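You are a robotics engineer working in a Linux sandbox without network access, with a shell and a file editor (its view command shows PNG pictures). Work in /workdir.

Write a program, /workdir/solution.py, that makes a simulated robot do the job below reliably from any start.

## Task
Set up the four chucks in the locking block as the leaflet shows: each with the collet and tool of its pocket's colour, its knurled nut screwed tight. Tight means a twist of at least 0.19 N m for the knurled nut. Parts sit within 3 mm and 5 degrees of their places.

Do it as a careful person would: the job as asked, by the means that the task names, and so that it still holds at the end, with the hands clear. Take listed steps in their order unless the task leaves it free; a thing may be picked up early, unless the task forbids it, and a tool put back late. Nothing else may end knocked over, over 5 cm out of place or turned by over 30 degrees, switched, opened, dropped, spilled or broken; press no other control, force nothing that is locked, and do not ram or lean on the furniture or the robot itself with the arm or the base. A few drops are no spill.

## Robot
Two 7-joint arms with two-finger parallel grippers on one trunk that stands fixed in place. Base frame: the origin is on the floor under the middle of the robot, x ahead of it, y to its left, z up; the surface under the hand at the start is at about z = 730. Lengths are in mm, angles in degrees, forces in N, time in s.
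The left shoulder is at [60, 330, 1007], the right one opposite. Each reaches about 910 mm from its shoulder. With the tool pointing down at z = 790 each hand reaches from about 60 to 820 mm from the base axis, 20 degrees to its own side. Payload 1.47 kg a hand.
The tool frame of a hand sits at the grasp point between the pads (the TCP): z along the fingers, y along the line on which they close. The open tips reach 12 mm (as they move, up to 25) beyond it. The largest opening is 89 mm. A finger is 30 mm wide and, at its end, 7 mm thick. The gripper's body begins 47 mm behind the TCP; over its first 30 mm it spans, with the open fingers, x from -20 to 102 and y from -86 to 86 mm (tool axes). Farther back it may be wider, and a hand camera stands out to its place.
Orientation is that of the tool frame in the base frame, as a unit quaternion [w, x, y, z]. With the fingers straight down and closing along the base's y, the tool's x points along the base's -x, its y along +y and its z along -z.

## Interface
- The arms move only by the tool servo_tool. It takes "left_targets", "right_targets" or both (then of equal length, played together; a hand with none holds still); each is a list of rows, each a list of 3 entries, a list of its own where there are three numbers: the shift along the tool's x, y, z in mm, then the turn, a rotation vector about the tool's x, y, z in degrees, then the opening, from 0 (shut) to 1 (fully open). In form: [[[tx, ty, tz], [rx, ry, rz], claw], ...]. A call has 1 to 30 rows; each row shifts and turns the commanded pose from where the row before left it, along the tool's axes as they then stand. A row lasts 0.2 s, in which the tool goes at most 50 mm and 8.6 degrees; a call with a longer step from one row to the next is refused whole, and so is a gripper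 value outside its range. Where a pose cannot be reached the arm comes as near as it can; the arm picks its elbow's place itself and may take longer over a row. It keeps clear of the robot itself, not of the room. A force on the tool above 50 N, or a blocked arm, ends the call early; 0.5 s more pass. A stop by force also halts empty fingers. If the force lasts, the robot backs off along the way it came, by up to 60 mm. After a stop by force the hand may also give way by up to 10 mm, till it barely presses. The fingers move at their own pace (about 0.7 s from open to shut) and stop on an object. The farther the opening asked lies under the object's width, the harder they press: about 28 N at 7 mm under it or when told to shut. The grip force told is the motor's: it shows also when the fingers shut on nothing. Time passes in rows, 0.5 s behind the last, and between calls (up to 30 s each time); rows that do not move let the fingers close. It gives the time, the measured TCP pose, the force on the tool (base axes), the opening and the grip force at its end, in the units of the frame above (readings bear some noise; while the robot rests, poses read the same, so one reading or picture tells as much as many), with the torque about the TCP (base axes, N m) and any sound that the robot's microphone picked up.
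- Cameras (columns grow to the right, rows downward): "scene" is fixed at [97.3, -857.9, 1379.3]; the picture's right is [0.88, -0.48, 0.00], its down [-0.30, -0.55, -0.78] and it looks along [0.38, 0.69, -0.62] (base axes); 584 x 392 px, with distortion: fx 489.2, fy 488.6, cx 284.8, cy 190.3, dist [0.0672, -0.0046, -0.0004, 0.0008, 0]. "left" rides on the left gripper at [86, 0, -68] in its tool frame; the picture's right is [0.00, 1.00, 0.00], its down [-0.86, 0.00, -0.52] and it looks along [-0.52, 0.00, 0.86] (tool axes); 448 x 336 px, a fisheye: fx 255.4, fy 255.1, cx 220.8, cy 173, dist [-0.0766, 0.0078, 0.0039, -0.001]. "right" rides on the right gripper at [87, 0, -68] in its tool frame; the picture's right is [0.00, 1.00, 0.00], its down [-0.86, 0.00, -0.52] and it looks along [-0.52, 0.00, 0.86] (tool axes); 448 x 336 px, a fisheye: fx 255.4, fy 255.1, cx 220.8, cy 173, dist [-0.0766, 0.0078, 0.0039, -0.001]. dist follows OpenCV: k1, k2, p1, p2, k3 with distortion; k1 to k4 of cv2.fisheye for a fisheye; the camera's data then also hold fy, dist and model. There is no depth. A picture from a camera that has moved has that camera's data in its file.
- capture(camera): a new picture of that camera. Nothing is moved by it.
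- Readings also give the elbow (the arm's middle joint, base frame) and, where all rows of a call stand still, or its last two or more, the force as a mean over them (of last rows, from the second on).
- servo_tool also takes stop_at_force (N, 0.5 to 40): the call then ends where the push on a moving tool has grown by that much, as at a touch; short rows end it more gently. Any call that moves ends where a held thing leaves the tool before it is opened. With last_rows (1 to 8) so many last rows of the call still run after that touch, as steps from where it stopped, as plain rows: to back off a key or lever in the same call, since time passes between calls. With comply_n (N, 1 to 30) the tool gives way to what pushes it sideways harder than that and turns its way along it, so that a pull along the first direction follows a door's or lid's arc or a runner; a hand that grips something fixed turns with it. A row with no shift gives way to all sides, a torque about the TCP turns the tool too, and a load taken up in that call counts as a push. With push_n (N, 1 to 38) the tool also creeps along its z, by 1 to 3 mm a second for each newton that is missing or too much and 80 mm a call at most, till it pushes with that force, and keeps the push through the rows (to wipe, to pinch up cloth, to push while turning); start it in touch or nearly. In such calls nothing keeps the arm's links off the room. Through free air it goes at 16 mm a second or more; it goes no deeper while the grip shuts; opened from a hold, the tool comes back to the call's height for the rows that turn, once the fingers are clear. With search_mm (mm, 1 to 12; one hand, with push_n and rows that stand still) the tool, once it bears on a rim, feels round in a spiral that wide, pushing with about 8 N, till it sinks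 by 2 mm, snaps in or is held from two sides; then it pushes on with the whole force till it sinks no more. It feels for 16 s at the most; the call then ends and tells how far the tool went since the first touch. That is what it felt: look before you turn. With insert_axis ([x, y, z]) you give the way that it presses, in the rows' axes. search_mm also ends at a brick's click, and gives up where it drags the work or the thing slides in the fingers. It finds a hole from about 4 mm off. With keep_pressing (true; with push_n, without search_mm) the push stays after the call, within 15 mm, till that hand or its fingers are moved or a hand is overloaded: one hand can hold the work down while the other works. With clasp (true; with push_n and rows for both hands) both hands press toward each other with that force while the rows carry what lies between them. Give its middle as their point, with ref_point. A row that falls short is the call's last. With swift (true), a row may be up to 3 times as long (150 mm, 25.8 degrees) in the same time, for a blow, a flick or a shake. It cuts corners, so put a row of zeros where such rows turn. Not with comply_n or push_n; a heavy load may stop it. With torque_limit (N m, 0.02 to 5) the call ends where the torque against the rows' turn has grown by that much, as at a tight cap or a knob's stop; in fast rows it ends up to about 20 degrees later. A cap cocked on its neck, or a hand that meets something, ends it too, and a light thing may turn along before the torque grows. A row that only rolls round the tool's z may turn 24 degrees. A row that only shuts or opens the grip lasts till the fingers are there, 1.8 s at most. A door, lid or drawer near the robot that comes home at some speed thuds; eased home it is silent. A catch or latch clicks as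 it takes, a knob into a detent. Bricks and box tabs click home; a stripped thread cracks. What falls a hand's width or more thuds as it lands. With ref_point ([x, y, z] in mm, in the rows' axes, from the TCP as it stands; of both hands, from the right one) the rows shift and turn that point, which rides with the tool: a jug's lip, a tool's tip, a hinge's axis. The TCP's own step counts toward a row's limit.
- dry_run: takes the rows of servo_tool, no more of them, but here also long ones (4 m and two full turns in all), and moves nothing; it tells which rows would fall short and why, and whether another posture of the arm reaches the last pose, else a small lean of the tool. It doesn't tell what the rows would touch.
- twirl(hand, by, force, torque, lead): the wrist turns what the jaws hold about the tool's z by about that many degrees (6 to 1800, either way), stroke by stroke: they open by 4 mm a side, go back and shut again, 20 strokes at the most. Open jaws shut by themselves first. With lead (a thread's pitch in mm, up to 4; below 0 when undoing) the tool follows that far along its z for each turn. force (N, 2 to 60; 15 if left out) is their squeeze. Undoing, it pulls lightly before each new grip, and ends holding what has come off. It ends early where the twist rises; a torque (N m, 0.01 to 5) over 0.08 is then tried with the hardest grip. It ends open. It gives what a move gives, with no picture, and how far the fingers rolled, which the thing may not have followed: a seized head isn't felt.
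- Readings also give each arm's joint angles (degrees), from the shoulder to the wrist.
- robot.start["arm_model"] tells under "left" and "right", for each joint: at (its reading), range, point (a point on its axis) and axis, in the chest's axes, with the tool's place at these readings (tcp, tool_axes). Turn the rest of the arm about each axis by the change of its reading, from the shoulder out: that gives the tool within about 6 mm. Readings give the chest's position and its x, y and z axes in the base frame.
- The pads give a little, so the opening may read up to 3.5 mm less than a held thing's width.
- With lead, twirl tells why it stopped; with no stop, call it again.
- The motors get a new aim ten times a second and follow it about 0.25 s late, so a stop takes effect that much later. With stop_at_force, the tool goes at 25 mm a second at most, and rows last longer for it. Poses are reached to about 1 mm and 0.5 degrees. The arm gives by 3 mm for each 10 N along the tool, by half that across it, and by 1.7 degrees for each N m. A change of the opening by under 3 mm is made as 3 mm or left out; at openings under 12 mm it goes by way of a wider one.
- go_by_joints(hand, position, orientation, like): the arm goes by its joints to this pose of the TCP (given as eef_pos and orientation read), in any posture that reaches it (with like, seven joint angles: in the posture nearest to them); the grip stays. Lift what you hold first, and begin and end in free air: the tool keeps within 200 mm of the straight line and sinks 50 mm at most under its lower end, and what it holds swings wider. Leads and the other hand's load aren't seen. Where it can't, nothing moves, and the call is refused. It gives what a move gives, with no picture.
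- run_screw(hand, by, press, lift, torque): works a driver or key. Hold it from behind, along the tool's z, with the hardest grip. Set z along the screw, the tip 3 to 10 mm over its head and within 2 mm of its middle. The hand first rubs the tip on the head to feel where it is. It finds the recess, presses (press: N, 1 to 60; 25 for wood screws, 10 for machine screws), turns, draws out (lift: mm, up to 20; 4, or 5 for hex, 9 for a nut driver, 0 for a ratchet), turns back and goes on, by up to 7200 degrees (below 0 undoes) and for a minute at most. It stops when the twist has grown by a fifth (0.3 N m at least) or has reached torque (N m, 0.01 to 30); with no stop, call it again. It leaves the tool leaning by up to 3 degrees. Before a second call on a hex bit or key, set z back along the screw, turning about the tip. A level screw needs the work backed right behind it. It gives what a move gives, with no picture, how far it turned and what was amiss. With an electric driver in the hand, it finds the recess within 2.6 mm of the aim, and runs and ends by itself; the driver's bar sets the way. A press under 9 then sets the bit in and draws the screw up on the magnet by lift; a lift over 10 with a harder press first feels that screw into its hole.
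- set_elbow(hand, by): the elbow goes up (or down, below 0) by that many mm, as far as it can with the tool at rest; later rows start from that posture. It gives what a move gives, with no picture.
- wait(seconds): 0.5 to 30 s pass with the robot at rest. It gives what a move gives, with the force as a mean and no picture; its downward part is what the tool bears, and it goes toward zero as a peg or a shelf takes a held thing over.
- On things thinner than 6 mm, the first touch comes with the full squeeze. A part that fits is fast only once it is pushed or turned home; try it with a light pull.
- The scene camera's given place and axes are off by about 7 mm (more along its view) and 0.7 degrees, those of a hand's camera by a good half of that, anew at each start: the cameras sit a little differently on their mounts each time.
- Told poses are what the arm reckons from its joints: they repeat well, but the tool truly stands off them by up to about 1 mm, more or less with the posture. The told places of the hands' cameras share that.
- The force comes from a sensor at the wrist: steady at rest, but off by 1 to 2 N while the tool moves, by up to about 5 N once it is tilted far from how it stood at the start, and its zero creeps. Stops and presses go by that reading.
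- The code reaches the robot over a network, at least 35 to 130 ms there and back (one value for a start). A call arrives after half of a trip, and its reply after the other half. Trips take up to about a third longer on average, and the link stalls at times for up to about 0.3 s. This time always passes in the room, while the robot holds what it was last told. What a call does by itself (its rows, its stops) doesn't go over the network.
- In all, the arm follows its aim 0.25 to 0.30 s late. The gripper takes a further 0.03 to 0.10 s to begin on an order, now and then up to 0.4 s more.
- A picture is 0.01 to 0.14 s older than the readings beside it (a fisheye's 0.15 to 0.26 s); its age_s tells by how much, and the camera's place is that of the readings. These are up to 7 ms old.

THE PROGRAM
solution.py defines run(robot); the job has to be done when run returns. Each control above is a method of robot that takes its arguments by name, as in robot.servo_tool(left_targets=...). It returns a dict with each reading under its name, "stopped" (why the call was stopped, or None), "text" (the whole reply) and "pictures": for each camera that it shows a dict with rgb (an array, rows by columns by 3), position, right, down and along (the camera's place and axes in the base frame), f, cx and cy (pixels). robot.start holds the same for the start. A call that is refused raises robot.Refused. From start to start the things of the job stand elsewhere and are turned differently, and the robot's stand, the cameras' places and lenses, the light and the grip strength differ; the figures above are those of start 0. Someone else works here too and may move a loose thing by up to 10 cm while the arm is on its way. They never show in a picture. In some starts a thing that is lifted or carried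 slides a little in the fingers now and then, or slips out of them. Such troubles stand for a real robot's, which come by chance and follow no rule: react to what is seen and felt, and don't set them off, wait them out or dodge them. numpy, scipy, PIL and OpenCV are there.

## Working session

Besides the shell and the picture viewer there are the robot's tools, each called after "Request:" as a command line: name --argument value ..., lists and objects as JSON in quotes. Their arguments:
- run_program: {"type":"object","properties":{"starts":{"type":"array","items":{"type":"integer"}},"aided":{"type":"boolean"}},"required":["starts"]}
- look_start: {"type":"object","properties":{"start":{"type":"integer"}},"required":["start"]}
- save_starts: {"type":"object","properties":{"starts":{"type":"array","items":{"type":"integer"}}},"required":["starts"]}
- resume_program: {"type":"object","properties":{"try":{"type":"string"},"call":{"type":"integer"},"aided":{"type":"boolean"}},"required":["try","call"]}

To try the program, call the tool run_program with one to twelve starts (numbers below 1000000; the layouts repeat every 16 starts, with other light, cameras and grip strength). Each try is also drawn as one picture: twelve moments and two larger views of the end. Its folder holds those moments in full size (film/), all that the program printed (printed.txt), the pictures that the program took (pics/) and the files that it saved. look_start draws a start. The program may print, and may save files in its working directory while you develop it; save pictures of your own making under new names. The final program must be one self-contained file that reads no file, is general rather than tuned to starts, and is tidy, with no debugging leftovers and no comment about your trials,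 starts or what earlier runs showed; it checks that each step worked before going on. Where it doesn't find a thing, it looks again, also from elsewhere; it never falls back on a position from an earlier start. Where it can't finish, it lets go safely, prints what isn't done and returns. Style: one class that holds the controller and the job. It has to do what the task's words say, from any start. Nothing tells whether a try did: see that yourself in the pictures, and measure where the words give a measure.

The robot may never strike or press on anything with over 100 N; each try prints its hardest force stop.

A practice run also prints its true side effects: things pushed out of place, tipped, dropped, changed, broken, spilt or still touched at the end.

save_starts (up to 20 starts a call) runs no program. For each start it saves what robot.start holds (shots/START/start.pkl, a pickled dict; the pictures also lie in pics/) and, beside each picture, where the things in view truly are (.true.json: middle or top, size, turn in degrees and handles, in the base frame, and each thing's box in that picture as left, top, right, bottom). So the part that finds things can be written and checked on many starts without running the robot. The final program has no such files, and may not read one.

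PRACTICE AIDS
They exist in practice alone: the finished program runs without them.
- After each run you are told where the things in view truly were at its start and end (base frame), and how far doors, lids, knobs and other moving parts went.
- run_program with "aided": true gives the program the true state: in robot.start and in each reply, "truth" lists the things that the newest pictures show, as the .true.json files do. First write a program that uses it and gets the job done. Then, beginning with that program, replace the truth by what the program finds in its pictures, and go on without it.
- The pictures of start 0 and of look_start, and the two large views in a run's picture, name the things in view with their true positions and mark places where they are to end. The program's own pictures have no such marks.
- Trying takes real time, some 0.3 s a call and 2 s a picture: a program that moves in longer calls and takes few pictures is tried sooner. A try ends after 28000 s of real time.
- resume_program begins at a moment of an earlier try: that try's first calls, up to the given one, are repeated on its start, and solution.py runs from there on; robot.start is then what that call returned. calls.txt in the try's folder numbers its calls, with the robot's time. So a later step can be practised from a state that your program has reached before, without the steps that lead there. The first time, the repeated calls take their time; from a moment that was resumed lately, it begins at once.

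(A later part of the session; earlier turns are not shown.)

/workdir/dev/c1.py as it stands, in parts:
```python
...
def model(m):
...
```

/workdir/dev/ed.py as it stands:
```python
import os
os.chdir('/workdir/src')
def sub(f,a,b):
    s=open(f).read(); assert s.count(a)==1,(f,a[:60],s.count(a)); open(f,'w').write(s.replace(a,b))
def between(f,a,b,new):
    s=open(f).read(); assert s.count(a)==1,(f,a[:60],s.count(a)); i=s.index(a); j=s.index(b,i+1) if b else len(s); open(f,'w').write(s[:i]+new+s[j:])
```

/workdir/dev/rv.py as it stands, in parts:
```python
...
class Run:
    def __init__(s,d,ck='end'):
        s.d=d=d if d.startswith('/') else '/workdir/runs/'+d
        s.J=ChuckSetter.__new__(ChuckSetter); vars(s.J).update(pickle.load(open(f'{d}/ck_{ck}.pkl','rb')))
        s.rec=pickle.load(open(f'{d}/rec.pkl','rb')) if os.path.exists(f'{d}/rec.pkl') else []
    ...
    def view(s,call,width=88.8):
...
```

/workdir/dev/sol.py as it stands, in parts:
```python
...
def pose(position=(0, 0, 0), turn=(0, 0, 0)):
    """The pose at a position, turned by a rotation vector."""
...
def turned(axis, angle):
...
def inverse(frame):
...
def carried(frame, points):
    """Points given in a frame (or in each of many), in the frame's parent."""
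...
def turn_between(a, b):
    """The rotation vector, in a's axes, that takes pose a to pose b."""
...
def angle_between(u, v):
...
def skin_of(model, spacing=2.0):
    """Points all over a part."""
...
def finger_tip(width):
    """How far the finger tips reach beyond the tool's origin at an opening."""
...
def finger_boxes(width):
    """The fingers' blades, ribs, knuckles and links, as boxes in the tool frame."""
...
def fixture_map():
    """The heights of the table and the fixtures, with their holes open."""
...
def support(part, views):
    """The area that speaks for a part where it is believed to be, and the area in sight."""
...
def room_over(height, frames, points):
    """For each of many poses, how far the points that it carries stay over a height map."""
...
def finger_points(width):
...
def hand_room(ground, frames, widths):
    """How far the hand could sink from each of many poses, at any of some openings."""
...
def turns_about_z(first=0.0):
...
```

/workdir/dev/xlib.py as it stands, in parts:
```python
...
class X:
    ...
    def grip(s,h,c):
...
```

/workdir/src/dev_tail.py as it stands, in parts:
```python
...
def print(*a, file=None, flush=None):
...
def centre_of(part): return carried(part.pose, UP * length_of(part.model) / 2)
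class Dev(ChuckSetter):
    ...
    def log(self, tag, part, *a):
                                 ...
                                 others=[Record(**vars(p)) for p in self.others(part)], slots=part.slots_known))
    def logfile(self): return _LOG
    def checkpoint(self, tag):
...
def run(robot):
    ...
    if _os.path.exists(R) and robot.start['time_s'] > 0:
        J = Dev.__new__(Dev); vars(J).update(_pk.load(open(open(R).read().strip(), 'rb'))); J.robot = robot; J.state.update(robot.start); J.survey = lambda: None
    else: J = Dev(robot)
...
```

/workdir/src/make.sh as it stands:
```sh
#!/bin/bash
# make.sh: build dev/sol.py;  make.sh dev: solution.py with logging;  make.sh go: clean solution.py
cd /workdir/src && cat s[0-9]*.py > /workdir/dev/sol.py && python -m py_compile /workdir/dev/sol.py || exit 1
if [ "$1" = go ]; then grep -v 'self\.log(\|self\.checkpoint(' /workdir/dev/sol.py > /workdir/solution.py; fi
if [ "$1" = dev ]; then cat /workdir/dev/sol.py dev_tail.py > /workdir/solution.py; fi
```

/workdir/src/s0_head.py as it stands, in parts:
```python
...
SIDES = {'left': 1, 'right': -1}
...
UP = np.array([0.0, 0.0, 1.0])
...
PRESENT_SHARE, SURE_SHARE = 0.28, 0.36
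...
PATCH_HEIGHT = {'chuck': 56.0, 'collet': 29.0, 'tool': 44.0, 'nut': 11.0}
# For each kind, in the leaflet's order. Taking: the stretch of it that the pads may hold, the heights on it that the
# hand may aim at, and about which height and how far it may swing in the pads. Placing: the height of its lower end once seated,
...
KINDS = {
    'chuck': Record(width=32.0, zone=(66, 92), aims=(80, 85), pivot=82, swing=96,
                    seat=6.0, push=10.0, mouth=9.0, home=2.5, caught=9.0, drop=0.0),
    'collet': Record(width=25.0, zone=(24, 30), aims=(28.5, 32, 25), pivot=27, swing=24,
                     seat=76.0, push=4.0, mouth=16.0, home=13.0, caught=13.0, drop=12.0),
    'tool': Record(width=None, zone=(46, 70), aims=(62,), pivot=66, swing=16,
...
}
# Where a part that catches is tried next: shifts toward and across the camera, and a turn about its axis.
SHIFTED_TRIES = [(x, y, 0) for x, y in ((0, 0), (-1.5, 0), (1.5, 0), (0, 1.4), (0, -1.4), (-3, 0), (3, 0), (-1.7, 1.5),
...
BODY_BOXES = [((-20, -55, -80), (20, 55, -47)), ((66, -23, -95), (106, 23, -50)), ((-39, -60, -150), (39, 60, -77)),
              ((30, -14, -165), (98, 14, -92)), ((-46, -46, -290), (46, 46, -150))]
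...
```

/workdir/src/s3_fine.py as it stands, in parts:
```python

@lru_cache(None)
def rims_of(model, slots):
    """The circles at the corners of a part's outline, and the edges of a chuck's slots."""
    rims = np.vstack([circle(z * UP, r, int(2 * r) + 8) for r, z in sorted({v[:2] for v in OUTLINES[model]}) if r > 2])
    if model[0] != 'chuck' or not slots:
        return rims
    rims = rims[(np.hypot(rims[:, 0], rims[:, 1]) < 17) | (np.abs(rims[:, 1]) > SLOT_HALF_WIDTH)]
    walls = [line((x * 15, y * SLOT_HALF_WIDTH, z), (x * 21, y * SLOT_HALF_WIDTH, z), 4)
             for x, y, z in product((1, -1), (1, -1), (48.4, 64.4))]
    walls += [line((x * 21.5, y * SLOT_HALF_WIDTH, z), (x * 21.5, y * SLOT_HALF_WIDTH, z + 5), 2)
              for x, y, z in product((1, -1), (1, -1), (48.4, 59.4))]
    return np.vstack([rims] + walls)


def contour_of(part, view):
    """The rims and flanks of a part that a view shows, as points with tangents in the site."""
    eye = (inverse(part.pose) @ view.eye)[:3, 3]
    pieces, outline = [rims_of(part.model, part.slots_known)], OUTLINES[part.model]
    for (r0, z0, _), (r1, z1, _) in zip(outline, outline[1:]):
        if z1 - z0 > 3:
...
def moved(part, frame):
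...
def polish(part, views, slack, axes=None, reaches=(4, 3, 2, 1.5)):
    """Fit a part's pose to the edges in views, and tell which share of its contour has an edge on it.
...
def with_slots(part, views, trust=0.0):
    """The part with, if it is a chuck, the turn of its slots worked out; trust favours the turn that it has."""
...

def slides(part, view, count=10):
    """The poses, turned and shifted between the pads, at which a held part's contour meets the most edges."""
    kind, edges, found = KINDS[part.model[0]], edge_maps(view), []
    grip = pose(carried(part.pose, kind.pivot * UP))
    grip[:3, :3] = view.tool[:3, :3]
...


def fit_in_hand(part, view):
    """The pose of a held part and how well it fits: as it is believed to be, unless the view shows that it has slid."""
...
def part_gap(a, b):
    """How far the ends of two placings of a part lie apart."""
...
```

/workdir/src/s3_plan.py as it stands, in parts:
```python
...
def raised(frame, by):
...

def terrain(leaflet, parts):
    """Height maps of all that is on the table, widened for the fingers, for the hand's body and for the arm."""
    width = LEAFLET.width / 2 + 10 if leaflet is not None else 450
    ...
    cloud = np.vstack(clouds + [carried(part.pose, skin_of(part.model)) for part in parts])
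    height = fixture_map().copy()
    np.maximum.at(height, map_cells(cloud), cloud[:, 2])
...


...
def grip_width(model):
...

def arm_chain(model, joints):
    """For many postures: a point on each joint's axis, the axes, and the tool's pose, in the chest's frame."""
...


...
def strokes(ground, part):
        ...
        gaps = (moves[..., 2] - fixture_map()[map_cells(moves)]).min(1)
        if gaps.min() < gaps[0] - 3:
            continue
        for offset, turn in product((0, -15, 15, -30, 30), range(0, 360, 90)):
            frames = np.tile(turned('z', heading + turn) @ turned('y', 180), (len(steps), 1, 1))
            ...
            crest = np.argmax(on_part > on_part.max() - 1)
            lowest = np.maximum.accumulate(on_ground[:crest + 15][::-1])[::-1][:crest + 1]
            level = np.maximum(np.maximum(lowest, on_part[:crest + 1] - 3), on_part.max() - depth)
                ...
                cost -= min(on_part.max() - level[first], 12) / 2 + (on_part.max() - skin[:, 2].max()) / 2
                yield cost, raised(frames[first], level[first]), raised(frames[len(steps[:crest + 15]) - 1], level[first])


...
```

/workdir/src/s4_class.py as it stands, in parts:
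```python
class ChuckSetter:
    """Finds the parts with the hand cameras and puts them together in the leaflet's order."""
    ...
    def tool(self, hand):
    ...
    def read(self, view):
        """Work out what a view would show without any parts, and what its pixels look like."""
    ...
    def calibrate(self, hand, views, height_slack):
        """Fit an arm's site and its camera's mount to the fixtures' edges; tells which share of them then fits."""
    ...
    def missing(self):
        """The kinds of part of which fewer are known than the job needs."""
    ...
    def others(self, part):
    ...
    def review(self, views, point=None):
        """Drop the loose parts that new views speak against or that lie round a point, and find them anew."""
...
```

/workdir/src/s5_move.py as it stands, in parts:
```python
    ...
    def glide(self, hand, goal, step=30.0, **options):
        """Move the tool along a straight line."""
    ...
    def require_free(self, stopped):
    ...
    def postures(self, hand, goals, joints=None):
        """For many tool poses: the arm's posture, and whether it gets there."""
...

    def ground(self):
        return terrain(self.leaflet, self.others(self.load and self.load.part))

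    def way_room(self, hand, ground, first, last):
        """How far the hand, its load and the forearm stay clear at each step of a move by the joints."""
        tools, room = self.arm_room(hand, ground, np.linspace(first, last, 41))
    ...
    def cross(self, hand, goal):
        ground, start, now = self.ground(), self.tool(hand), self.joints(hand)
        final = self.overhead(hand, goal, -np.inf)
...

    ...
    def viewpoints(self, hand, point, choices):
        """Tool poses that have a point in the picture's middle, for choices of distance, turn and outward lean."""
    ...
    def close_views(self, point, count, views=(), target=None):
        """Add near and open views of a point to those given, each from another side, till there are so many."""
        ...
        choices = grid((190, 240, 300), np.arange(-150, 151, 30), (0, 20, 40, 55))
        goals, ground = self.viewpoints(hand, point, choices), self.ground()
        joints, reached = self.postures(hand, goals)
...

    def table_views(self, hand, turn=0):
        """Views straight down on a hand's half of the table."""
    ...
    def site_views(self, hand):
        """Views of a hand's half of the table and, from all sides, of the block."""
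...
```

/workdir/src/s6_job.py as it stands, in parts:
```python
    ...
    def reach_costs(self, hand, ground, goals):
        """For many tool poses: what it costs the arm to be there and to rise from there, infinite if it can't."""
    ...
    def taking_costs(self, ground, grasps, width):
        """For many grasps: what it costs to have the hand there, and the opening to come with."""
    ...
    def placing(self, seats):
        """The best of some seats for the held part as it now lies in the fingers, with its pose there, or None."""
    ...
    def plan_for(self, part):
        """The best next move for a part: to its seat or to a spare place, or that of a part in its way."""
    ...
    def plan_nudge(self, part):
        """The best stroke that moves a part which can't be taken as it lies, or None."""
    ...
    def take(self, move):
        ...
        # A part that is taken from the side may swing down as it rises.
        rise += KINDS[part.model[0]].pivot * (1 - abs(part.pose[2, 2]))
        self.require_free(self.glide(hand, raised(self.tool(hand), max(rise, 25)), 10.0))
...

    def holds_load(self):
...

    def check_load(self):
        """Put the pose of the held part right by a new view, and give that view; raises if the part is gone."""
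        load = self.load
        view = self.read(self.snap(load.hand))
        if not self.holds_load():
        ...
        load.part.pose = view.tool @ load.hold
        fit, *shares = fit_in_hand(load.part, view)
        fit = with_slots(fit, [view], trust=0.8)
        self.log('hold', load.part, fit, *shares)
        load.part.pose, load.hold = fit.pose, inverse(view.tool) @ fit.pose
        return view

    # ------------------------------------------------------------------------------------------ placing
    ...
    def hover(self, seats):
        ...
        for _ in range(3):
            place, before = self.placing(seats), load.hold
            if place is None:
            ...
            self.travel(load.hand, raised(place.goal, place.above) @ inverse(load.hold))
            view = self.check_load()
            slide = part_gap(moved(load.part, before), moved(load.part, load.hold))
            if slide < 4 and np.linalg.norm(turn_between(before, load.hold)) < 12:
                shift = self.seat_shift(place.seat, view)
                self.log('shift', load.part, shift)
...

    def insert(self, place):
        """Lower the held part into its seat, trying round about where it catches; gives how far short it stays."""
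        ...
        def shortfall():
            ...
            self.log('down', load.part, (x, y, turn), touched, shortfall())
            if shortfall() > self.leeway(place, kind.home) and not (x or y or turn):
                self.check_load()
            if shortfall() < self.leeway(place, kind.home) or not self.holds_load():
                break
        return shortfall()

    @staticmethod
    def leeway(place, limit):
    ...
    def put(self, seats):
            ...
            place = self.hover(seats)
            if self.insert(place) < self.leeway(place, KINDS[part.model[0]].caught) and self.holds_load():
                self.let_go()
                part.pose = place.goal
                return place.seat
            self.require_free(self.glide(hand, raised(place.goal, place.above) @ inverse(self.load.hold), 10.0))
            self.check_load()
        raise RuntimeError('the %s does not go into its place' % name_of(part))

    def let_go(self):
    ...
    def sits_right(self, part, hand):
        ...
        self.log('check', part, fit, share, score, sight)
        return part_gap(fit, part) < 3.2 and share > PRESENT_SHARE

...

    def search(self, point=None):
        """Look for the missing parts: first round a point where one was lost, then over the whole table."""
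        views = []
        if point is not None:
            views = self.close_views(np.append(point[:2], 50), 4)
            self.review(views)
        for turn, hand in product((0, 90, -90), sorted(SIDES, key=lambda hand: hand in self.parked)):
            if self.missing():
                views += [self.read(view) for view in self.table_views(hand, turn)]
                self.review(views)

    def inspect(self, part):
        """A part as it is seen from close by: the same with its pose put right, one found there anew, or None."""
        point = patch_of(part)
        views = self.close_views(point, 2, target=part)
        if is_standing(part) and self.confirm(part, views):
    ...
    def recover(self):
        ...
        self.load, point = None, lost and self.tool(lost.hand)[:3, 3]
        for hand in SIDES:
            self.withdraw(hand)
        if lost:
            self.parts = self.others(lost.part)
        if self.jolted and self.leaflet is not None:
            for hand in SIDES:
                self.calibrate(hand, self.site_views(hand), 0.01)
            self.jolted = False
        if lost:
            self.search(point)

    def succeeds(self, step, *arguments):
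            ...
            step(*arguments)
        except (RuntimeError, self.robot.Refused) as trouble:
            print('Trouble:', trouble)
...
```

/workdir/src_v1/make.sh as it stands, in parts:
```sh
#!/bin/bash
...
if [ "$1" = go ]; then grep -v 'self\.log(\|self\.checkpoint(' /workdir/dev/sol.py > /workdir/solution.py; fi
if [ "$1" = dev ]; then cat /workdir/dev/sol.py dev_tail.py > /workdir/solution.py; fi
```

```bash
cd /workdir/dev; OMP_NUM_THREADS=1 python h3.py; (OMP_NUM_THREADS=1 python h2.py 0 > o0.txt & OMP_NUM_THREADS=1 python h2.py 1 > o1.txt; wait); cat o0.txt o1.txt
```

```text
018_start1 ('chuck', None) err ang share count score sight starterr
[[  19.36   30.31    0.07  143.    298.06 2303.87   19.5 ]
 [   6.47   -1.35    0.34  125.   1253.46 1504.62    6.61]
 [   2.44    0.64    0.62  116.   1177.28 1570.92    2.74]
 [  10.15   -3.11    0.2   128.   1243.05 1494.97   10.76]
 [   3.92   -4.38    0.28  119.   1139.72 1363.35    5.29]
 [   2.13   -0.08    0.62  111.   1078.77 1550.65    3.51]
 [   3.75    1.29    0.62  120.   1182.55 1581.06    4.11]
 [   5.03    1.31    0.57  122.   1252.69 1581.06    6.22]
 [   7.23    2.13    0.5   127.   1277.82 1601.33    7.75]
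 [  14.37  -33.95    0.25  139.    464.47  951.1    13.82]
 [   7.96   -5.26    0.21  124.   1128.38 1372.5     9.27]]
020_start8 ('chuck', None) err ang share count score sight starterr
[[   2.77   -0.18    0.62  136.    992.01 1510.11    3.42]
 [   2.96    0.24    0.62  138.    952.69 1510.11    2.71]
 [   5.11    0.77    0.62  138.   1010.26 1530.38    6.73]
 [   8.34    2.61    0.48  145.   1025.83 1677.17    9.36]
 [   4.66    1.38    0.61  139.    960.39 1530.38    5.49]
 [   4.83    0.22    0.62  138.   1054.85 1520.25    6.31]
 [   2.78   -0.15    0.62  137.   1001.34 1510.11    3.19]
 [   3.86    5.29    0.4   142.    960.   1748.27    5.08]
 [  12.54    4.69    0.42  156.    979.13 1740.86   12.72]
 [  14.05   15.04    0.25  172.    726.64 2097.45   13.53]
 [  10.57    5.78    0.4   153.   1032.59 1803.59   11.07]]
022_start4 ('chuck', None) err ang share count score sight starterr
[[  26.03   53.62    0.14  107.    -71.7   782.28   26.29]
 [   7.95   -1.01    0.48  133.    306.84 1086.08    8.01]
 [  10.87    6.82    0.36  135.    494.58  852.04   11.92]
 [  20.      9.88    0.3   167.     66.79  946.96   20.06]
 [  21.79   14.02    0.24  170.    146.14  947.64   21.44]
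 [  15.7    13.78    0.22  157.     23.26  942.48   15.89]
 [  19.37   16.68    0.19  167.     45.51  927.76   19.66]
 [   7.96   -1.55    0.49  132.    280.1  1101.27    7.73]
 [   6.58   -0.97    0.47  131.    278.28 1086.08    6.62]
 [  17.34   13.8     0.19  157.     26.19  930.24   17.22]
 [  17.5    21.99    0.14  138.     89.3   882.72   17.53]]
022_start5 ('tool', 3) err ang share count score sight starterr
[[  1.02  -0.12   0.61  35.    78.11 257.02   1.05]
 [  5.72  11.07   0.44   8.    44.43  75.14   6.01]
 [ 12.81  12.43   0.48   8.    51.89  84.18  12.46]
 [  4.42   7.43   0.82  63.    29.14 109.48   5.42]
 [  6.67   7.42   0.77  66.    37.26 119.94   7.11]
 [  2.96   8.81   0.72  56.    69.52 114.31   2.67]
 [ 12.18  -1.42   0.54  42.    87.97 267.37  11.91]
 [  3.99   4.14   0.42  37.    77.37 173.4    4.12]
 [ 10.87   1.57   0.42  42.   105.89 240.8   10.72]
 [  6.92   2.9    0.51  39.    97.26 187.42   6.5 ]
 [  2.83   3.24   0.56  37.    87.57 184.87   2.35]]
ok  018_start2 245 ('collet', 0) before [-3.2  0.4 -1.3] 0 after [-3.2  0.  -1.2] 0.2 [0.43]
ok  020_start12 203 ('chuck', None) before [ 0.8 -0.6  4. ] 0 after [ 1.1 -0.9  1.8] 0.1 [0.74]
BAD 020_start7 471 ('tool', 0) before [1.8 1.2 4.8] -1 after [1.8 1.1 4.8] -0.9 [0.71]
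ok  020_start8 903 ('chuck', None) before [13.1 -5.2 20.6] 44 after [0.1 0.8 0.7] -0.1 [0.72]
ok  022_start4 359 ('chuck', None) before [ 2.1  7.1 13.9] 24 after [ 0.2 -0.3 -0.3] 0.1 [0.55]
ok  022_start6 844 ('nut', None) before [2.5 0.3 3.8] -2 after [ 0.8 -0.1  3. ] -2.8 [0.54]
ok  022_start9 170 ('chuck', None) before [ 1.4 -0.   4.8] 0 after [ 1.8 -0.1  1.3] 0.4 [0.65]
mean [1.39 0.52 2.49] median [1.24 0.28 1.48] 51 25.806474208831787
BAD 018_start1 260 ('chuck', None) before [ 1.2 -7.6 17.9] 31 after [ 1. -3. -2.] 1.3 [0.62]
ok  018_start2 201 ('chuck', None) before [ -3.3 -10.8  16.7] 36 after [-0.7 -0.6  0.3] -0.1 [0.73]
ok  020_start11 238 ('chuck', None) before [-1.5 -9.6 21. ] 42 after [-0.4 -2.1 -0.9] 0.5 [0.59]
ok  020_start12 296 ('chuck', None) before [0.1 2.8 6.3] 8 after [ 0.1  1.  -0.3] 0.6 [0.62]
ok  020_start8 166 ('chuck', None) before [ 1.1 15.1 21.4] 45 after [-1.5  0.5  0.4] 0.7 [0.62]
BAD 020_start8 865 ('chuck', None) before [-1.3 -2.9 -1.2] -1 after [-1.1 -2.6 -4. ] 0.2 [0.62]
BAD 022_start4 295 ('chuck', None) before [-16.8  -2.6  20. ] 55 after [-5.1 -1.4 -5.9] -1.6 [0.49]
BAD 022_start5 771 ('tool', 3) before [-0.2 -1.   0.2] -1 after [-0.2 -2.1 -2. ] 8.8 [0.72]
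ok  022_start6 850 ('nut', None) before [ 2.9 -0.6  0.8] 3 after [ 2.9 -0.6  0.7] 3.0 [0.36]
mean [1.58 0.67 3.68] median [1.29 0.35 1.61] 52 25.283339262008667
```

```bash
cd /workdir/dev; cat > p.py <<'E'
from ed import *
between('s3_fine.py','def fit_in_hand','def part_gap','''def fit_in_hand(part, view):
    """The pose of a held part and how well it fits: as it is believed to be, unless the view shows that it has slid."""
    pivot, usual_sight = KINDS[part.model[0]].pivot * UP, support(part, [view])[1]

    def rated(start, slack, reaches, doubt):
        fit, share = polish(start, [view], slack, view.tool, reaches)
        count, (score, sight) = len(contour_of(fit, view)), support(fit, [view])
        slide = np.linalg.norm(carried(fit.pose, pivot) - carried(part.pose, pivot))
        # A chuck is heavy enough to swing between the pads; the other parts hardly do.
        doubt *= 0.12 + 0.008 * slide + (0.001 if part.model[0] == 'chuck' else 0.008) * min(part_gap(fit, part), 20)
        return share * count / (count + 15) + 0.25 * score / (max(sight, usual_sight) + 20) - doubt, fit, share

    rivals = [rated(part, (0.15, 0.5, 0.15, 0.5, 0.1, 1), (3, 2), 0)]
    rivals += [rated(start, (1, 0.5, 1.5, 0.5, 2, 2), (6, 3, 2), 1) for start in [part] + slides(part, view)]
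    return max(rivals, key=lambda rival: rival[0])[1:]


''')
E
python p.py; ../src/make.sh; (OMP_NUM_THREADS=1 python h2.py 0 > o0.txt & OMP_NUM_THREADS=1 python h2.py 1 > o1.txt; wait); cat o0.txt o1.txt
```

```text
ok  018_start2 245 ('collet', 0) before [-3.2  0.4 -1.3] 0 after [-3.2  0.  -1.2] 0.2 [0.43]
ok  020_start12 203 ('chuck', None) before [ 0.8 -0.6  4. ] 0 after [ 1.1 -0.9  1.8] 0.1 [0.74]
BAD 020_start7 471 ('tool', 0) before [1.8 1.2 4.8] -1 after [1.8 1.1 4.8] -0.9 [0.71]
ok  020_start8 903 ('chuck', None) before [13.1 -5.2 20.6] 44 after [0.1 0.8 0.7] -0.1 [0.72]
ok  022_start4 359 ('chuck', None) before [ 2.1  7.1 13.9] 24 after [ 0.2 -0.3 -0.3] 0.1 [0.55]
ok  022_start6 844 ('nut', None) before [2.5 0.3 3.8] -2 after [ 0.8 -0.1  3. ] -2.8 [0.54]
ok  022_start9 170 ('chuck', None) before [ 1.4 -0.   4.8] 0 after [ 1.8 -0.1  1.3] 0.4 [0.65]
mean [1.39 0.52 2.49] median [1.24 0.28 1.48] 51 32.18986225128174
ok  018_start1 260 ('chuck', None) before [ 1.2 -7.6 17.9] 31 after [ 1.  -2.1 -0.7] 0.6 [0.62]
ok  018_start2 201 ('chuck', None) before [ -3.3 -10.8  16.7] 36 after [-0.7 -0.6  0.3] -0.1 [0.73]
ok  020_start11 238 ('chuck', None) before [-1.5 -9.6 21. ] 42 after [-0.4 -2.1 -0.9] 0.5 [0.59]
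ok  020_start12 296 ('chuck', None) before [0.1 2.8 6.3] 8 after [ 0.1  1.  -0.3] 0.6 [0.62]
ok  020_start8 166 ('chuck', None) before [ 1.1 15.1 21.4] 45 after [-1.5  0.5  0.4] 0.7 [0.62]
BAD 020_start8 865 ('chuck', None) before [-1.3 -2.9 -1.2] -1 after [-1.1 -2.6 -4. ] 0.2 [0.62]
BAD 022_start4 295 ('chuck', None) before [-16.8  -2.6  20. ] 55 after [-5.1 -1.4 -5.9] -1.6 [0.49]
ok  022_start6 850 ('nut', None) before [ 2.9 -0.6  0.8] 3 after [ 2.9 -0.6  0.7] 3.0 [0.36]
mean [1.52 0.5  3.68] median [1.26 0.35 1.61] 52 30.339752912521362
```

```bash
cd /workdir/runs; grep -h " check " 02*/log.txt | sed -E 's/^#[0-9]+ t[0-9]+ check //; s/: mv.*tilt / /; s/spin [-0-9.]+ //' | awk '{k=$1; if($2=="collet"||$2=="tool"){k=$1" "$2}; n=NF; printf "%s|%s %s %s\n",k,$(n-2),$(n-1),$n}' | sort | awk -F'|' '{a[$1]=a[$1]" ["$2"]"} END{for(k in a)print k": "a[k]}' | cut -c1-1500; cat ../dev/n4.py
```

```text
yellow collet:  [0.54 93 114] [0.61 99 136] [0.64 81 140] [0.69 109 143] [0.70 103 143] [0.70 93 126] [0.71 100 125]
yellow tool:  [0.60 175 237] [0.67 110 155] [0.68 138 222] [0.69 110 158] [0.70 -3.74 4] [0.70 169 220] [0.71 166 237]
red tool:  [0.38 -12.25 12] [0.52 95 180] [0.53 35 122] [0.56 77 172] [0.59 70 175] [0.62 33 109] [0.70 16 110]
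blue collet:  [0.56 0.00 0.00] [0.62 38 135] [0.65 22 113] [0.66 23 113] [0.67 50 134] [0.70 41 116] [0.73 43 123] [0.73 51 116]
nut:  [0.43 674 1118] [0.47 696 1102] [0.49 730 1163] [0.50 703 1124] [0.50 704 1118] [0.51 556 1089] [0.51 889 1192] [0.53 632 1111] [0.53 666 1111] [0.53 821 1157] [0.54 652 1176] [0.54 698 1131] [0.54 731 1118] [0.55 513 1105] [0.55 793 1137] [0.56 400 1116] [0.56 574 1116] [0.56 588 1092] [0.56 617 1096] [0.56 674 1098] [0.56 696 1105] [0.56 771 1105] [0.57 544 1131] [0.57 568 1111] [0.57 582 1163] [0.57 665 1137] [0.57 668 1150] [0.57 686 1163] [0.57 763 1111] [0.58 566 1154] [0.58 631 1105] [0.58 707 1105] [0.58 735 1131] [0.58 738 1131] [0.58 849 1234] [0.59 535 1154] [0.59 634 1150] [0.59 698 1118] [0.59 740 1150] [0.59 796 1157] [0.60 530 1151] [0.60 616 1082] [0.60 639 1096] [0.60 651 1137] [0.60 666 1129] [0.60 711 1131] [0.61 635 1141] [0.61 676 1122] [0.62 668 1144] [0.62 711 1160] [0.62 758 1179] [0.63 694 1163] [0.66 731 1170] [0.66 742 1170] [0.67 809 1183]
green collet:  [0.52 76 141] [0.58 118 159] [0.62 97 144] [0.64 98 137] [0.66 117 157] [0.67 100 141] [0.68 96 134] [0.69 107 138]
chuck:  [0.50 250 1530] [0.51 302 1530] [0.51 343 1530] [0.51 719 1565] [0.52 286 1565] [0.52 681 1565] [0.53 263 1565] [0.53 704 1739] [0.55 450 1513] [0.56 242 1565] [0.56 660 1530] [0.56 857 1513] [0.58 708 1522] [0.59 452 1652] [0.60 856 1530] [0.62 460 1530] [0.62 546 1450] [0.62 777 1365] [0.62 778 1522] [0.62 811 1537] [0.62 828 1420] [0.62 861 1504] [0.63 705 1555] [0.63 777 1522] [0.63 845 1522] [0.64 294 1522] [0.64 344 1565] [0.64 940 1632] [0.65 511 1555] [0.65 526 1365] [0.66 539 1555] [0.66 668 1565] [0.66 678 1565] [0.66 862 1504] [0.67 961 1537] [0.68 642 1565] [0.68 807 1522] [0.68 931 1555] [0.71 403 1555]
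blue tool:  [0.37 125 264] [0.41 126 264] [0.41 162 253] [0.46 172 272] [0.47 148 258] [0.48 164 264] [0.66 30 112]
green tool:  [0.00 0.00 0.00] [0.47 66 144] [0.48 72 211] [0.49 79 193] [0.53 68 191] [0.53 96 191] [0.66 89 199]
red collet:  [0.56 95 102] [0.59 119 132] [0.59 97 126] [0.63 109 132] [0.67 139 154] [0.67 150 173] [0.68 0.00 0.00]
from rv import *
ims=[]
for run in ('022_start5','022_start9'):
    R=Run(run,'collet'); J=R.J; J.failures=[]
    p=[p for p in J.parts if p.model[0]=='chuck' and not p.seated][0]
    print(run,centre_of(p),p.pose[:3,2],J.site['left'][:3,3],J.leaflet[:3,3],J.leaflet[:3,1])
    g=terrain(J.leaflet,J.others(p)); print('strokes',len(list(strokes(g,p))))
    turns=turns_about_z(np.degrees(np.arctan2(p.pose[2,1],p.pose[2,0])))
    for base,slant,frame in grips(p.model):
        gr=p.pose@turns@frame; t,o=J.taking_costs(g,gr,32.0)
        if np.isfinite(t).any(): print(round(base),slant,np.flatnonzero(np.isfinite(t)),[np.isfinite(J.reach_costs(h,g,gr)+t).sum() for h in SIDES],end=';')
    print()
    r=[r for r in R.rec if r['model'][0]=='chuck' and r['tag']=='found'][-1]; caps=sorted(R.pic); k=caps.index(r['pic'][0])
    ims+=[cv2.resize(R.view(c).rgb,None,fx=1.15,fy=1.15) for c in caps[k-2:k+1]]
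show(ims,3)
```

```bash
cd /workdir/dev; OMP_NUM_THREADS=1 python n4.py
```

```text
022_start5 [-80.18 175.27  20.6 ] [0.9  0.35 0.27] [639.78  79.54 742.64] [196.  48. -12.] [-0.04  1.    0.  ]
strokes 0

022_start9 [149.96 108.79  12.01] [ 0.87 -0.49 -0.04] [640.08 -70.55 742.74] [196.  48. -12.] [-0.04  1.    0.  ]
strokes 83
```

View /workdir/dev/t.png

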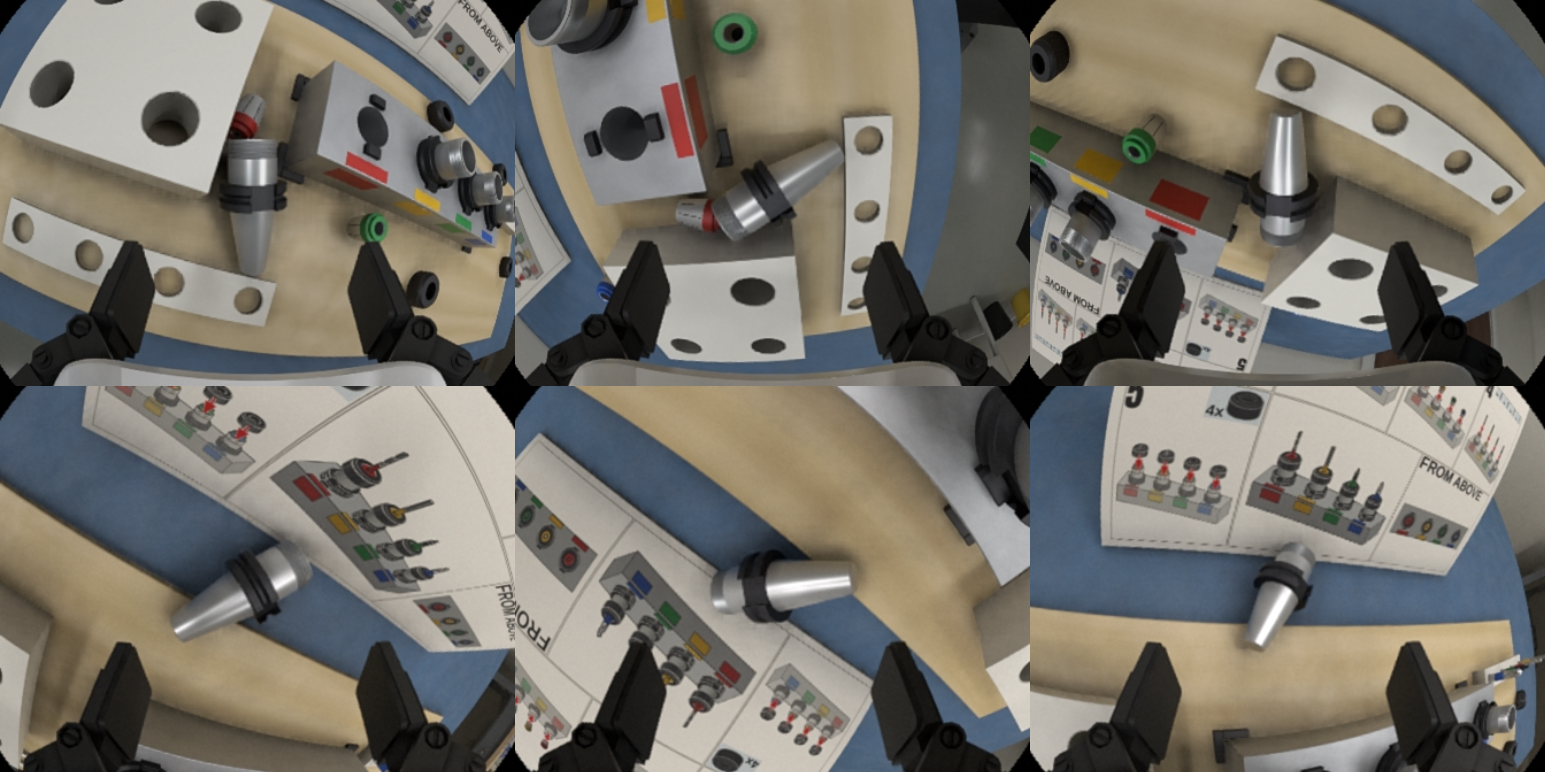

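```bash
cd /workdir/dev; cat > p.py <<'E'
from ed import *
between('s0_head.py','# For each kind, in the leaflet','# Where a part that catches','''# For each kind, in the leaflet's order: its width in the fingers, how far it may swing there, the height of its lower
# end once seated, the push that it gets, and, counted from the seat, where a try begins, where it is home, where it
# can no longer fall out, and where it may be let go.
KINDS = {
    'chuck': Record(width=32.0, swing=96, seat=6.0, push=10.0, mouth=9.0, home=2.5, caught=9.0, drop=0.0),
    'collet': Record(width=25.0, swing=24, seat=76.0, push=4.0, mouth=16.0, home=13.0, caught=13.0, drop=12.0),
    'tool': Record(width=None, swing=16, seat=76.0, push=4.0, mouth=36.5, home=22.0, caught=22.0, drop=8.0),
    'nut': Record(width=42.0, swing=24, seat=93.0, push=5.0, mouth=8.0, home=2.5, caught=2.5, drop=0.5),
}
# Where each kind may be held: the stretch for the pads, the heights to aim at, the height about which it then swings,
# and a cost. A chuck is taken by its taper only to get it out of a corner.
HANDLES = {
    'chuck': (Record(zone=(66, 92), aims=(80, 85), pivot=82, cost=0),
              Record(zone=(42, 48), aims=(29, 35, 41), pivot=45, cost=25)),
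    'collet': (Record(zone=(24, 30), aims=(28.5, 32, 25), pivot=27, cost=0),),
    'tool': (Record(zone=(46, 70), aims=(62,), pivot=66, cost=0),),
    'nut': (Record(zone=(3, 17), aims=(14, 11), pivot=12, cost=0),),
}
''')
between('s3_plan.py','@lru_cache(None)\ndef grips','def arm_chain','''@lru_cache(None)
def grips(model):
    """The ways to hold a part, the best first: a cost, the hand's slant to the part's axis, its pose on the part."""
    width, skin, found = grip_width(model), skin_of(model, 3.0), []
    tip, boxes = finger_tip(width), [np.sort(box, 0) for box in finger_boxes(width + 1.5) + BODY_BOXES]
    for handle, slant in product(HANDLES[model[0]], range(-165, 181, 15)):
        for aim, across, deep in product(handle.aims, (0, -6, 6, -11, 11), (3, 6, 11)):
            frame = pose(UP * aim) @ turned('y', 180 + slant) @ pose((-across, 0, deep - tip))
            x, _, z = carried(inverse(frame), np.outer(np.arange(*handle.zone) + 0.5, UP)).T
            held = np.mean((np.abs(x) < 14) & (z < tip - 1.5) & (z > tip - 38))
            points = carried(inverse(frame), skin)
            struck = (((points > low - (2, 0, 2)) & (points < high + (2, 0, 2))).all(1).any() for low, high in boxes)
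            if held >= 0.2 and not any(struck):
                cost = abs(slant) / 3 + 15 * (1 - held) + abs(across) * (0.3 if slant == 0 else 0.1) + deep / 50
                found.append((cost + handle.cost + 0.5 * handle.aims.index(aim), slant, frame))
    return sorted(found, key=lambda grip: grip[0])


''')
sub('s3_fine.py','''def slides(part, view, count=10):''','''def pivot_of(part, tool):
    """The point of a held part, in its own frame, about which it may swing between the pads."""
    pads = carried(inverse(part.pose) @ tool, 10 * UP)
    return min((handle.pivot * UP for handle in HANDLES[part.model[0]]), key=lambda point: np.linalg.norm(point - pads))


def slides(part, view, count=10):''')
sub('s3_fine.py','grip = pose(carried(part.pose, kind.pivot * UP))','grip = pose(carried(part.pose, pivot_of(part, view.tool)))')
sub('s3_fine.py','pivot, usual_sight = KINDS[part.model[0]].pivot * UP, support','pivot, usual_sight = pivot_of(part, view.tool), support')
sub('s6_job.py','rise += KINDS[part.model[0]].pivot * (1 - abs(part.pose[2, 2]))','rise += pivot_of(part, self.tool(hand))[2] * (1 - abs(part.pose[2, 2]))')
# shorter nudges
sub('s3_plan.py','''        if gaps.min() < gaps[0] - 3:
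            continue
        for offset, turn in product((0, -15, 15, -30, 30), range(0, 360, 90)):''','''        moves = moves[np.minimum.accumulate(gaps) >= gaps[0] - 3]
        beyond = 5 * (len(moves) - 1) // 2
        for offset, turn in product((0, -15, 15, -30, 30), range(0, 360, 90)) if beyond >= 5 else ():''')
sub('s3_plan.py','''            lowest = np.maximum.accumulate(on_ground[:crest + 15][::-1])[::-1][:crest + 1]''','''            last = min(crest + beyond, len(steps)) - 1
            lowest = np.maximum.accumulate(on_ground[last::-1])[::-1][:crest + 1]''')
sub('s3_plan.py','raised(frames[len(steps[:crest + 15]) - 1], level[first])','raised(frames[last], level[first])')
# vertical retreat, slide in insert
sub('s6_job.py','''    def check_load(self):
        """Put the pose of the held part right by a new view, and give that view; raises if the part is gone."""
        load = self.load
''','''    def check_load(self):
        """Put the pose of the held part right by a new view; gives that view and whether the part has slid far."""
        load = self.load
''')
sub('s6_job.py','''        fit, *shares = fit_in_hand(load.part, view)
        fit = with_slots(fit, [view], trust=0.8)
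        self.log('hold', load.part, fit, *shares)
        load.part.pose, load.hold = fit.pose, inverse(view.tool) @ fit.pose
        return view
''','''        fit = with_slots(fit_in_hand(load.part, view), [view], trust=0.8)
        self.log('hold', load.part, fit, polish(fit, [view], np.full(6, 0.01), reaches=(2,))[1])
        slid = part_gap(fit, load.part) > 4 or np.linalg.norm(turn_between(fit.pose, load.part.pose)) > 12
        load.part.pose, load.hold = fit.pose, inverse(view.tool) @ fit.pose
        return view, slid
''')
sub('s3_fine.py','"""The pose of a held part and how well it fits: as it is believed to be, unless the view shows that it has slid."""','"""A held part as it is believed to be, unless a view shows that it has slid in the fingers."""')
sub('s3_fine.py','- doubt, fit, share\n','- doubt, fit\n')
sub('s3_fine.py','key=lambda rival: rival[0])[1:]','key=lambda rival: rival[0])[1]')
sub('s6_job.py','place, before = self.placing(seats), load.hold','place = self.placing(seats)')
sub('s6_job.py','''            view = self.check_load()
            slide = part_gap(moved(load.part, before), moved(load.part, load.hold))
            if slide < 4 and np.linalg.norm(turn_between(before, load.hold)) < 12:
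''','''            view, slid = self.check_load()
            if not slid:
''')
sub('s6_job.py','''            if shortfall() > self.leeway(place, kind.home) and not (x or y or turn):
                self.check_load()
            if shortfall() < self.leeway(place, kind.home) or not self.holds_load():
                break
        return shortfall()
''','''            if shortfall() > self.leeway(place, kind.home) and not (x or y or turn) and self.check_load()[1]:
                break
            if shortfall() < self.leeway(place, kind.home) or not self.holds_load():
                break
        return shortfall()
''')
sub('s6_job.py','''            if self.insert(place) < self.leeway(place, KINDS[part.model[0]].caught) and self.holds_load():
                self.let_go()
                part.pose = place.goal
                return place.seat
            self.require_free(self.glide(hand, raised(place.goal, place.above) @ inverse(self.load.hold), 10.0))
''','''            short = self.insert(place)
            askew = angle_between((self.tool(hand) @ self.load.hold)[:3, 2], place.goal[:3, 2])
            if short < self.leeway(place, KINDS[part.model[0]].caught) and askew < 12 and self.holds_load():
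                self.let_go()
                part.pose = place.goal
                return place.seat
            self.require_free(self.glide(hand, raised(self.tool(hand), max(place.above - short, 15)), 10.0))
''')
sub('s6_job.py','return part_gap(fit, part) < 3.2 and share > PRESENT_SHARE','return part_gap(fit, part) < 3.2 and share > PRESENT_SHARE and sight > 50 and score > 0.05 * sight')
# allowance for what is lost
sub('s3_plan.py','''def terrain(leaflet, parts):
    """Height maps of all that is on the table, widened for the fingers, for the hand's body and for the arm."""''','''def terrain(leaflet, parts, allowance=0):
    """Height maps of all that is on the table, widened for the fingers, for the hand's body and for the arm."""''')
sub('s3_plan.py','height = fixture_map().copy()','height = fixture_map() + np.float32(allowance)')
sub('s5_move.py','''    def ground(self):
        return terrain(self.leaflet, self.others(self.load and self.load.part))
''','''    def ground(self):
        """What the arms must keep over; while parts are sought, any of them might stand anywhere."""
        allowance = max(map(length_of, self.missing()), default=0) if self.seeking else 0
        return terrain(self.leaflet, self.others(self.load and self.load.part), allowance)
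''')
sub('s4_class.py','        self.jolted = False\n','        self.jolted = self.seeking = False\n')
between('s6_job.py','    def search(self','    def inspect','''    def search(self, point=None):
        """Look for the missing parts: first round a point where one was lost, then over the whole table."""
        views, self.seeking = [], True
        try:
            if point is not None:
                views = self.close_views(np.append(point[:2], 50), 4)
                self.review(views)
            for turn, hand in product((0, 90, -90), sorted(SIDES, key=lambda hand: hand in self.parked)):
                if self.missing():
                    views += [self.read(view) for view in self.table_views(hand, turn)]
                    self.review(views)
        finally:
            self.seeking = False

''')
sub('s6_job.py','''        for hand in SIDES:
            self.withdraw(hand)
        if lost:
            self.parts = self.others(lost.part)
        if self.jolted and self.leaflet is not None:
            for hand in SIDES:
                self.calibrate(hand, self.site_views(hand), 0.01)
            self.jolted = False
        if lost:
            self.search(point)
''','''        for hand in SIDES:
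            self.withdraw(hand)
        if lost:
            self.parts = self.others(lost.part)
            self.search(point)
        if self.jolted and self.leaflet is not None:
            for hand in SIDES:
                self.calibrate(hand, self.site_views(hand), 0.01)
            self.jolted = False
''')
sub('s6_job.py','except (RuntimeError, self.robot.Refused) as trouble:','except (RuntimeError, ValueError, LookupError, cv2.error, self.robot.Refused) as trouble:')
sub('dev_tail.py','''    def logfile(self)''','''    def succeeds(self, step, *a):
        def f():
            try: step(*a)
            except (ValueError, LookupError, cv2.error): print('BUG', _tb.format_exc()[-900:]); raise
        return ChuckSetter.succeeds(self, f)
    def logfile(self)''')
sub('rv.py' if False else '/workdir/dev/rv.py',"s.J=ChuckSetter.__new__(ChuckSetter); vars","s.J=ChuckSetter.__new__(ChuckSetter); s.J.seeking=False; vars")
sub('dev_tail.py',"J = Dev.__new__(Dev); vars","J = Dev.__new__(Dev); J.seeking = False; vars")
E
python p.py; ../src/make.sh; cat > n4.py <<'E'
from rv import *
import time
for run in ('022_start5','022_start9'):
    R=Run(run,'collet'); J=R.J; J.failures=[]
    p=[p for p in J.parts if p.model[0]=='chuck' and not p.seated][0]
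    t=time.time(); m=J.plan_for(p)
    print(run,centre_of(p),p.pose[:3,2],m and (m.part.model,m.hand,m.cost,m.slant,m.seat.pose[:3,3],(inverse(p.pose)@m.grasp)[:3,3],m.grasp[:3,2]),time.time()-t)
    s=J.plan_nudge(p); print(s and (s.cost,s.hand,s.grasp[:3,3],s.last[:3,3]))
print(len(grips(('chuck',None))))
E
OMP_NUM_THREADS=1 python n4.py
```

```text
022_start5 [-80.18 175.27  20.6 ] [0.9  0.35 0.27] (('chuck', None), 'left', np.float64(78.76119340019281), -90, array([ -88.75, -160.  ,   22.9 ]), array([-21.65,   0.16,  30.  ]), array([ 0.25,  0.1 , -0.96])) 3.189990282058716
(np.float64(-122.26006258460887), 'left', array([-106.48,  198.5 ,   45.87]), array([-73.57, 179.5 ,  45.87]))
022_start9 [149.96 108.79  12.01] [ 0.87 -0.49 -0.04] None 0.717024564743042
None
273
```

```bash
cd /workdir/dev; cat > p.py <<'E'
from ed import *
sub('s5_move.py','''    def ground(self):
        """What the arms must keep over; while parts are sought, any of them might stand anywhere."""
        allowance = max(map(length_of, self.missing()), default=0) if self.seeking else 0
''','''    def ground(self, wary=False):
        """What the arms must keep over; if wary, any part that is missing is taken to stand anywhere."""
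        allowance = max(map(length_of, self.missing()), default=0) if wary else 0
''')
sub('s5_move.py','ground, start, now = self.ground(), self.tool(hand)','ground, start, now = self.ground(wary=True), self.tool(hand)')
sub('s5_move.py','self.viewpoints(hand, point, choices), self.ground()','self.viewpoints(hand, point, choices), self.ground(wary=True)')
sub('s4_class.py','        self.jolted = self.seeking = False\n','        self.jolted = False\n')
between('s6_job.py','    def search(self','    def inspect','''    def search(self, point=None):
        """Look for the missing parts: first round a point where one was lost, then over the whole table."""
        views = []
        if point is not None:
            views = self.close_views(np.append(point[:2], 50), 4)
            self.review(views)
        for turn, hand in product((0, 90, -90), sorted(SIDES, key=lambda hand: hand in self.parked)):
            if self.missing():
                views += [self.read(view) for view in self.table_views(hand, turn)]
                self.review(views)

''')
sub('s6_job.py','''            self.search(point)
        if self.jolted and self.leaflet is not None:
            for hand in SIDES:
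                self.calibrate(hand, self.site_views(hand), 0.01)
            self.jolted = False
''','''        if self.jolted and self.leaflet is not None:
            for hand in SIDES:
                self.calibrate(hand, self.site_views(hand), 0.01)
            self.jolted = False
        if lost:
            self.search(point)
''')
sub('/workdir/dev/rv.py'," s.J.seeking=False;","")
sub('dev_tail.py'," J.seeking = False;","")
E
python p.py; ../src/make.sh; cat > n5.py <<'E'
from rv import *
R=Run('022_start9','collet'); J=R.J; J.failures=[]
p=[p for p in J.parts if p.model[0]=='chuck' and not p.seated][0]
g=terrain(J.leaflet,J.others(p))
turns=turns_about_z(np.degrees(np.arctan2(p.pose[2,1],p.pose[2,0])))
for base,slant,frame in grips(p.model):
    gr=p.pose@turns@frame; t,o=J.taking_costs(g,gr,32.0)
    able=(np.abs(gr[:,2,1])<0.3)&(gr[:,2,2]<-0.35)
    if frame[2,3]<55 and able.any():
        k=np.flatnonzero(able)[hand_room(g,gr[able],(32,41)).argmax()]
        print(round(base),slant,frame[:3,3].round(),'room %.0f'%hand_room(g,gr[k:k+1],(32,41))[0],'fingers %.0f'%room_over(g.fine,gr[k:k+1],finger_points(41))[0],[J.postures(h,gr[k:k+1])[1][0] for h in SIDES],[J.reach_costs(h,g,gr[k:k+1])[0].round() for h in SIDES],gr[k,:3,2])
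E
OMP_NUM_THREADS=1 python n5.py | sed 's/np.True_/T/g; s/np.False_/F/g; s/np.float64//g' | sort -k2,2n | awk '$0 ~ /room -?[0-9] / || 1' | head -120
```

```text
67 -90 [-14.   0.  30.] room 1 fingers 2 [F, F] [(inf), (inf)] [-0.04  0.02 -1.  ]
67 -90 [-19.   0.  30.] room 6 fingers 7 [F, F] [(inf), (inf)] [-0.04  0.02 -1.  ]
67 -90 [-22.   0.  30.] room 9 fingers 10 [F, F] [(inf), (inf)] [-0.04  0.02 -1.  ]
67 90 [14.  0. 30.] room -16 fingers -5 [F, F] [(inf), (inf)] [ 0.09  0.25 -0.97]
67 90 [19.  0. 30.] room -6 fingers 0 [F, F] [(inf), (inf)] [ 0.09  0.25 -0.97]
67 90 [22.  0. 30.] room -3 fingers 3 [F, F] [(inf), (inf)] [ 0.09  0.25 -0.97]
76 120 [13.  0. 20.] room -3 fingers -2 [T, F] [(1.0), (inf)] [ 0.4  -0.23 -0.89]
```

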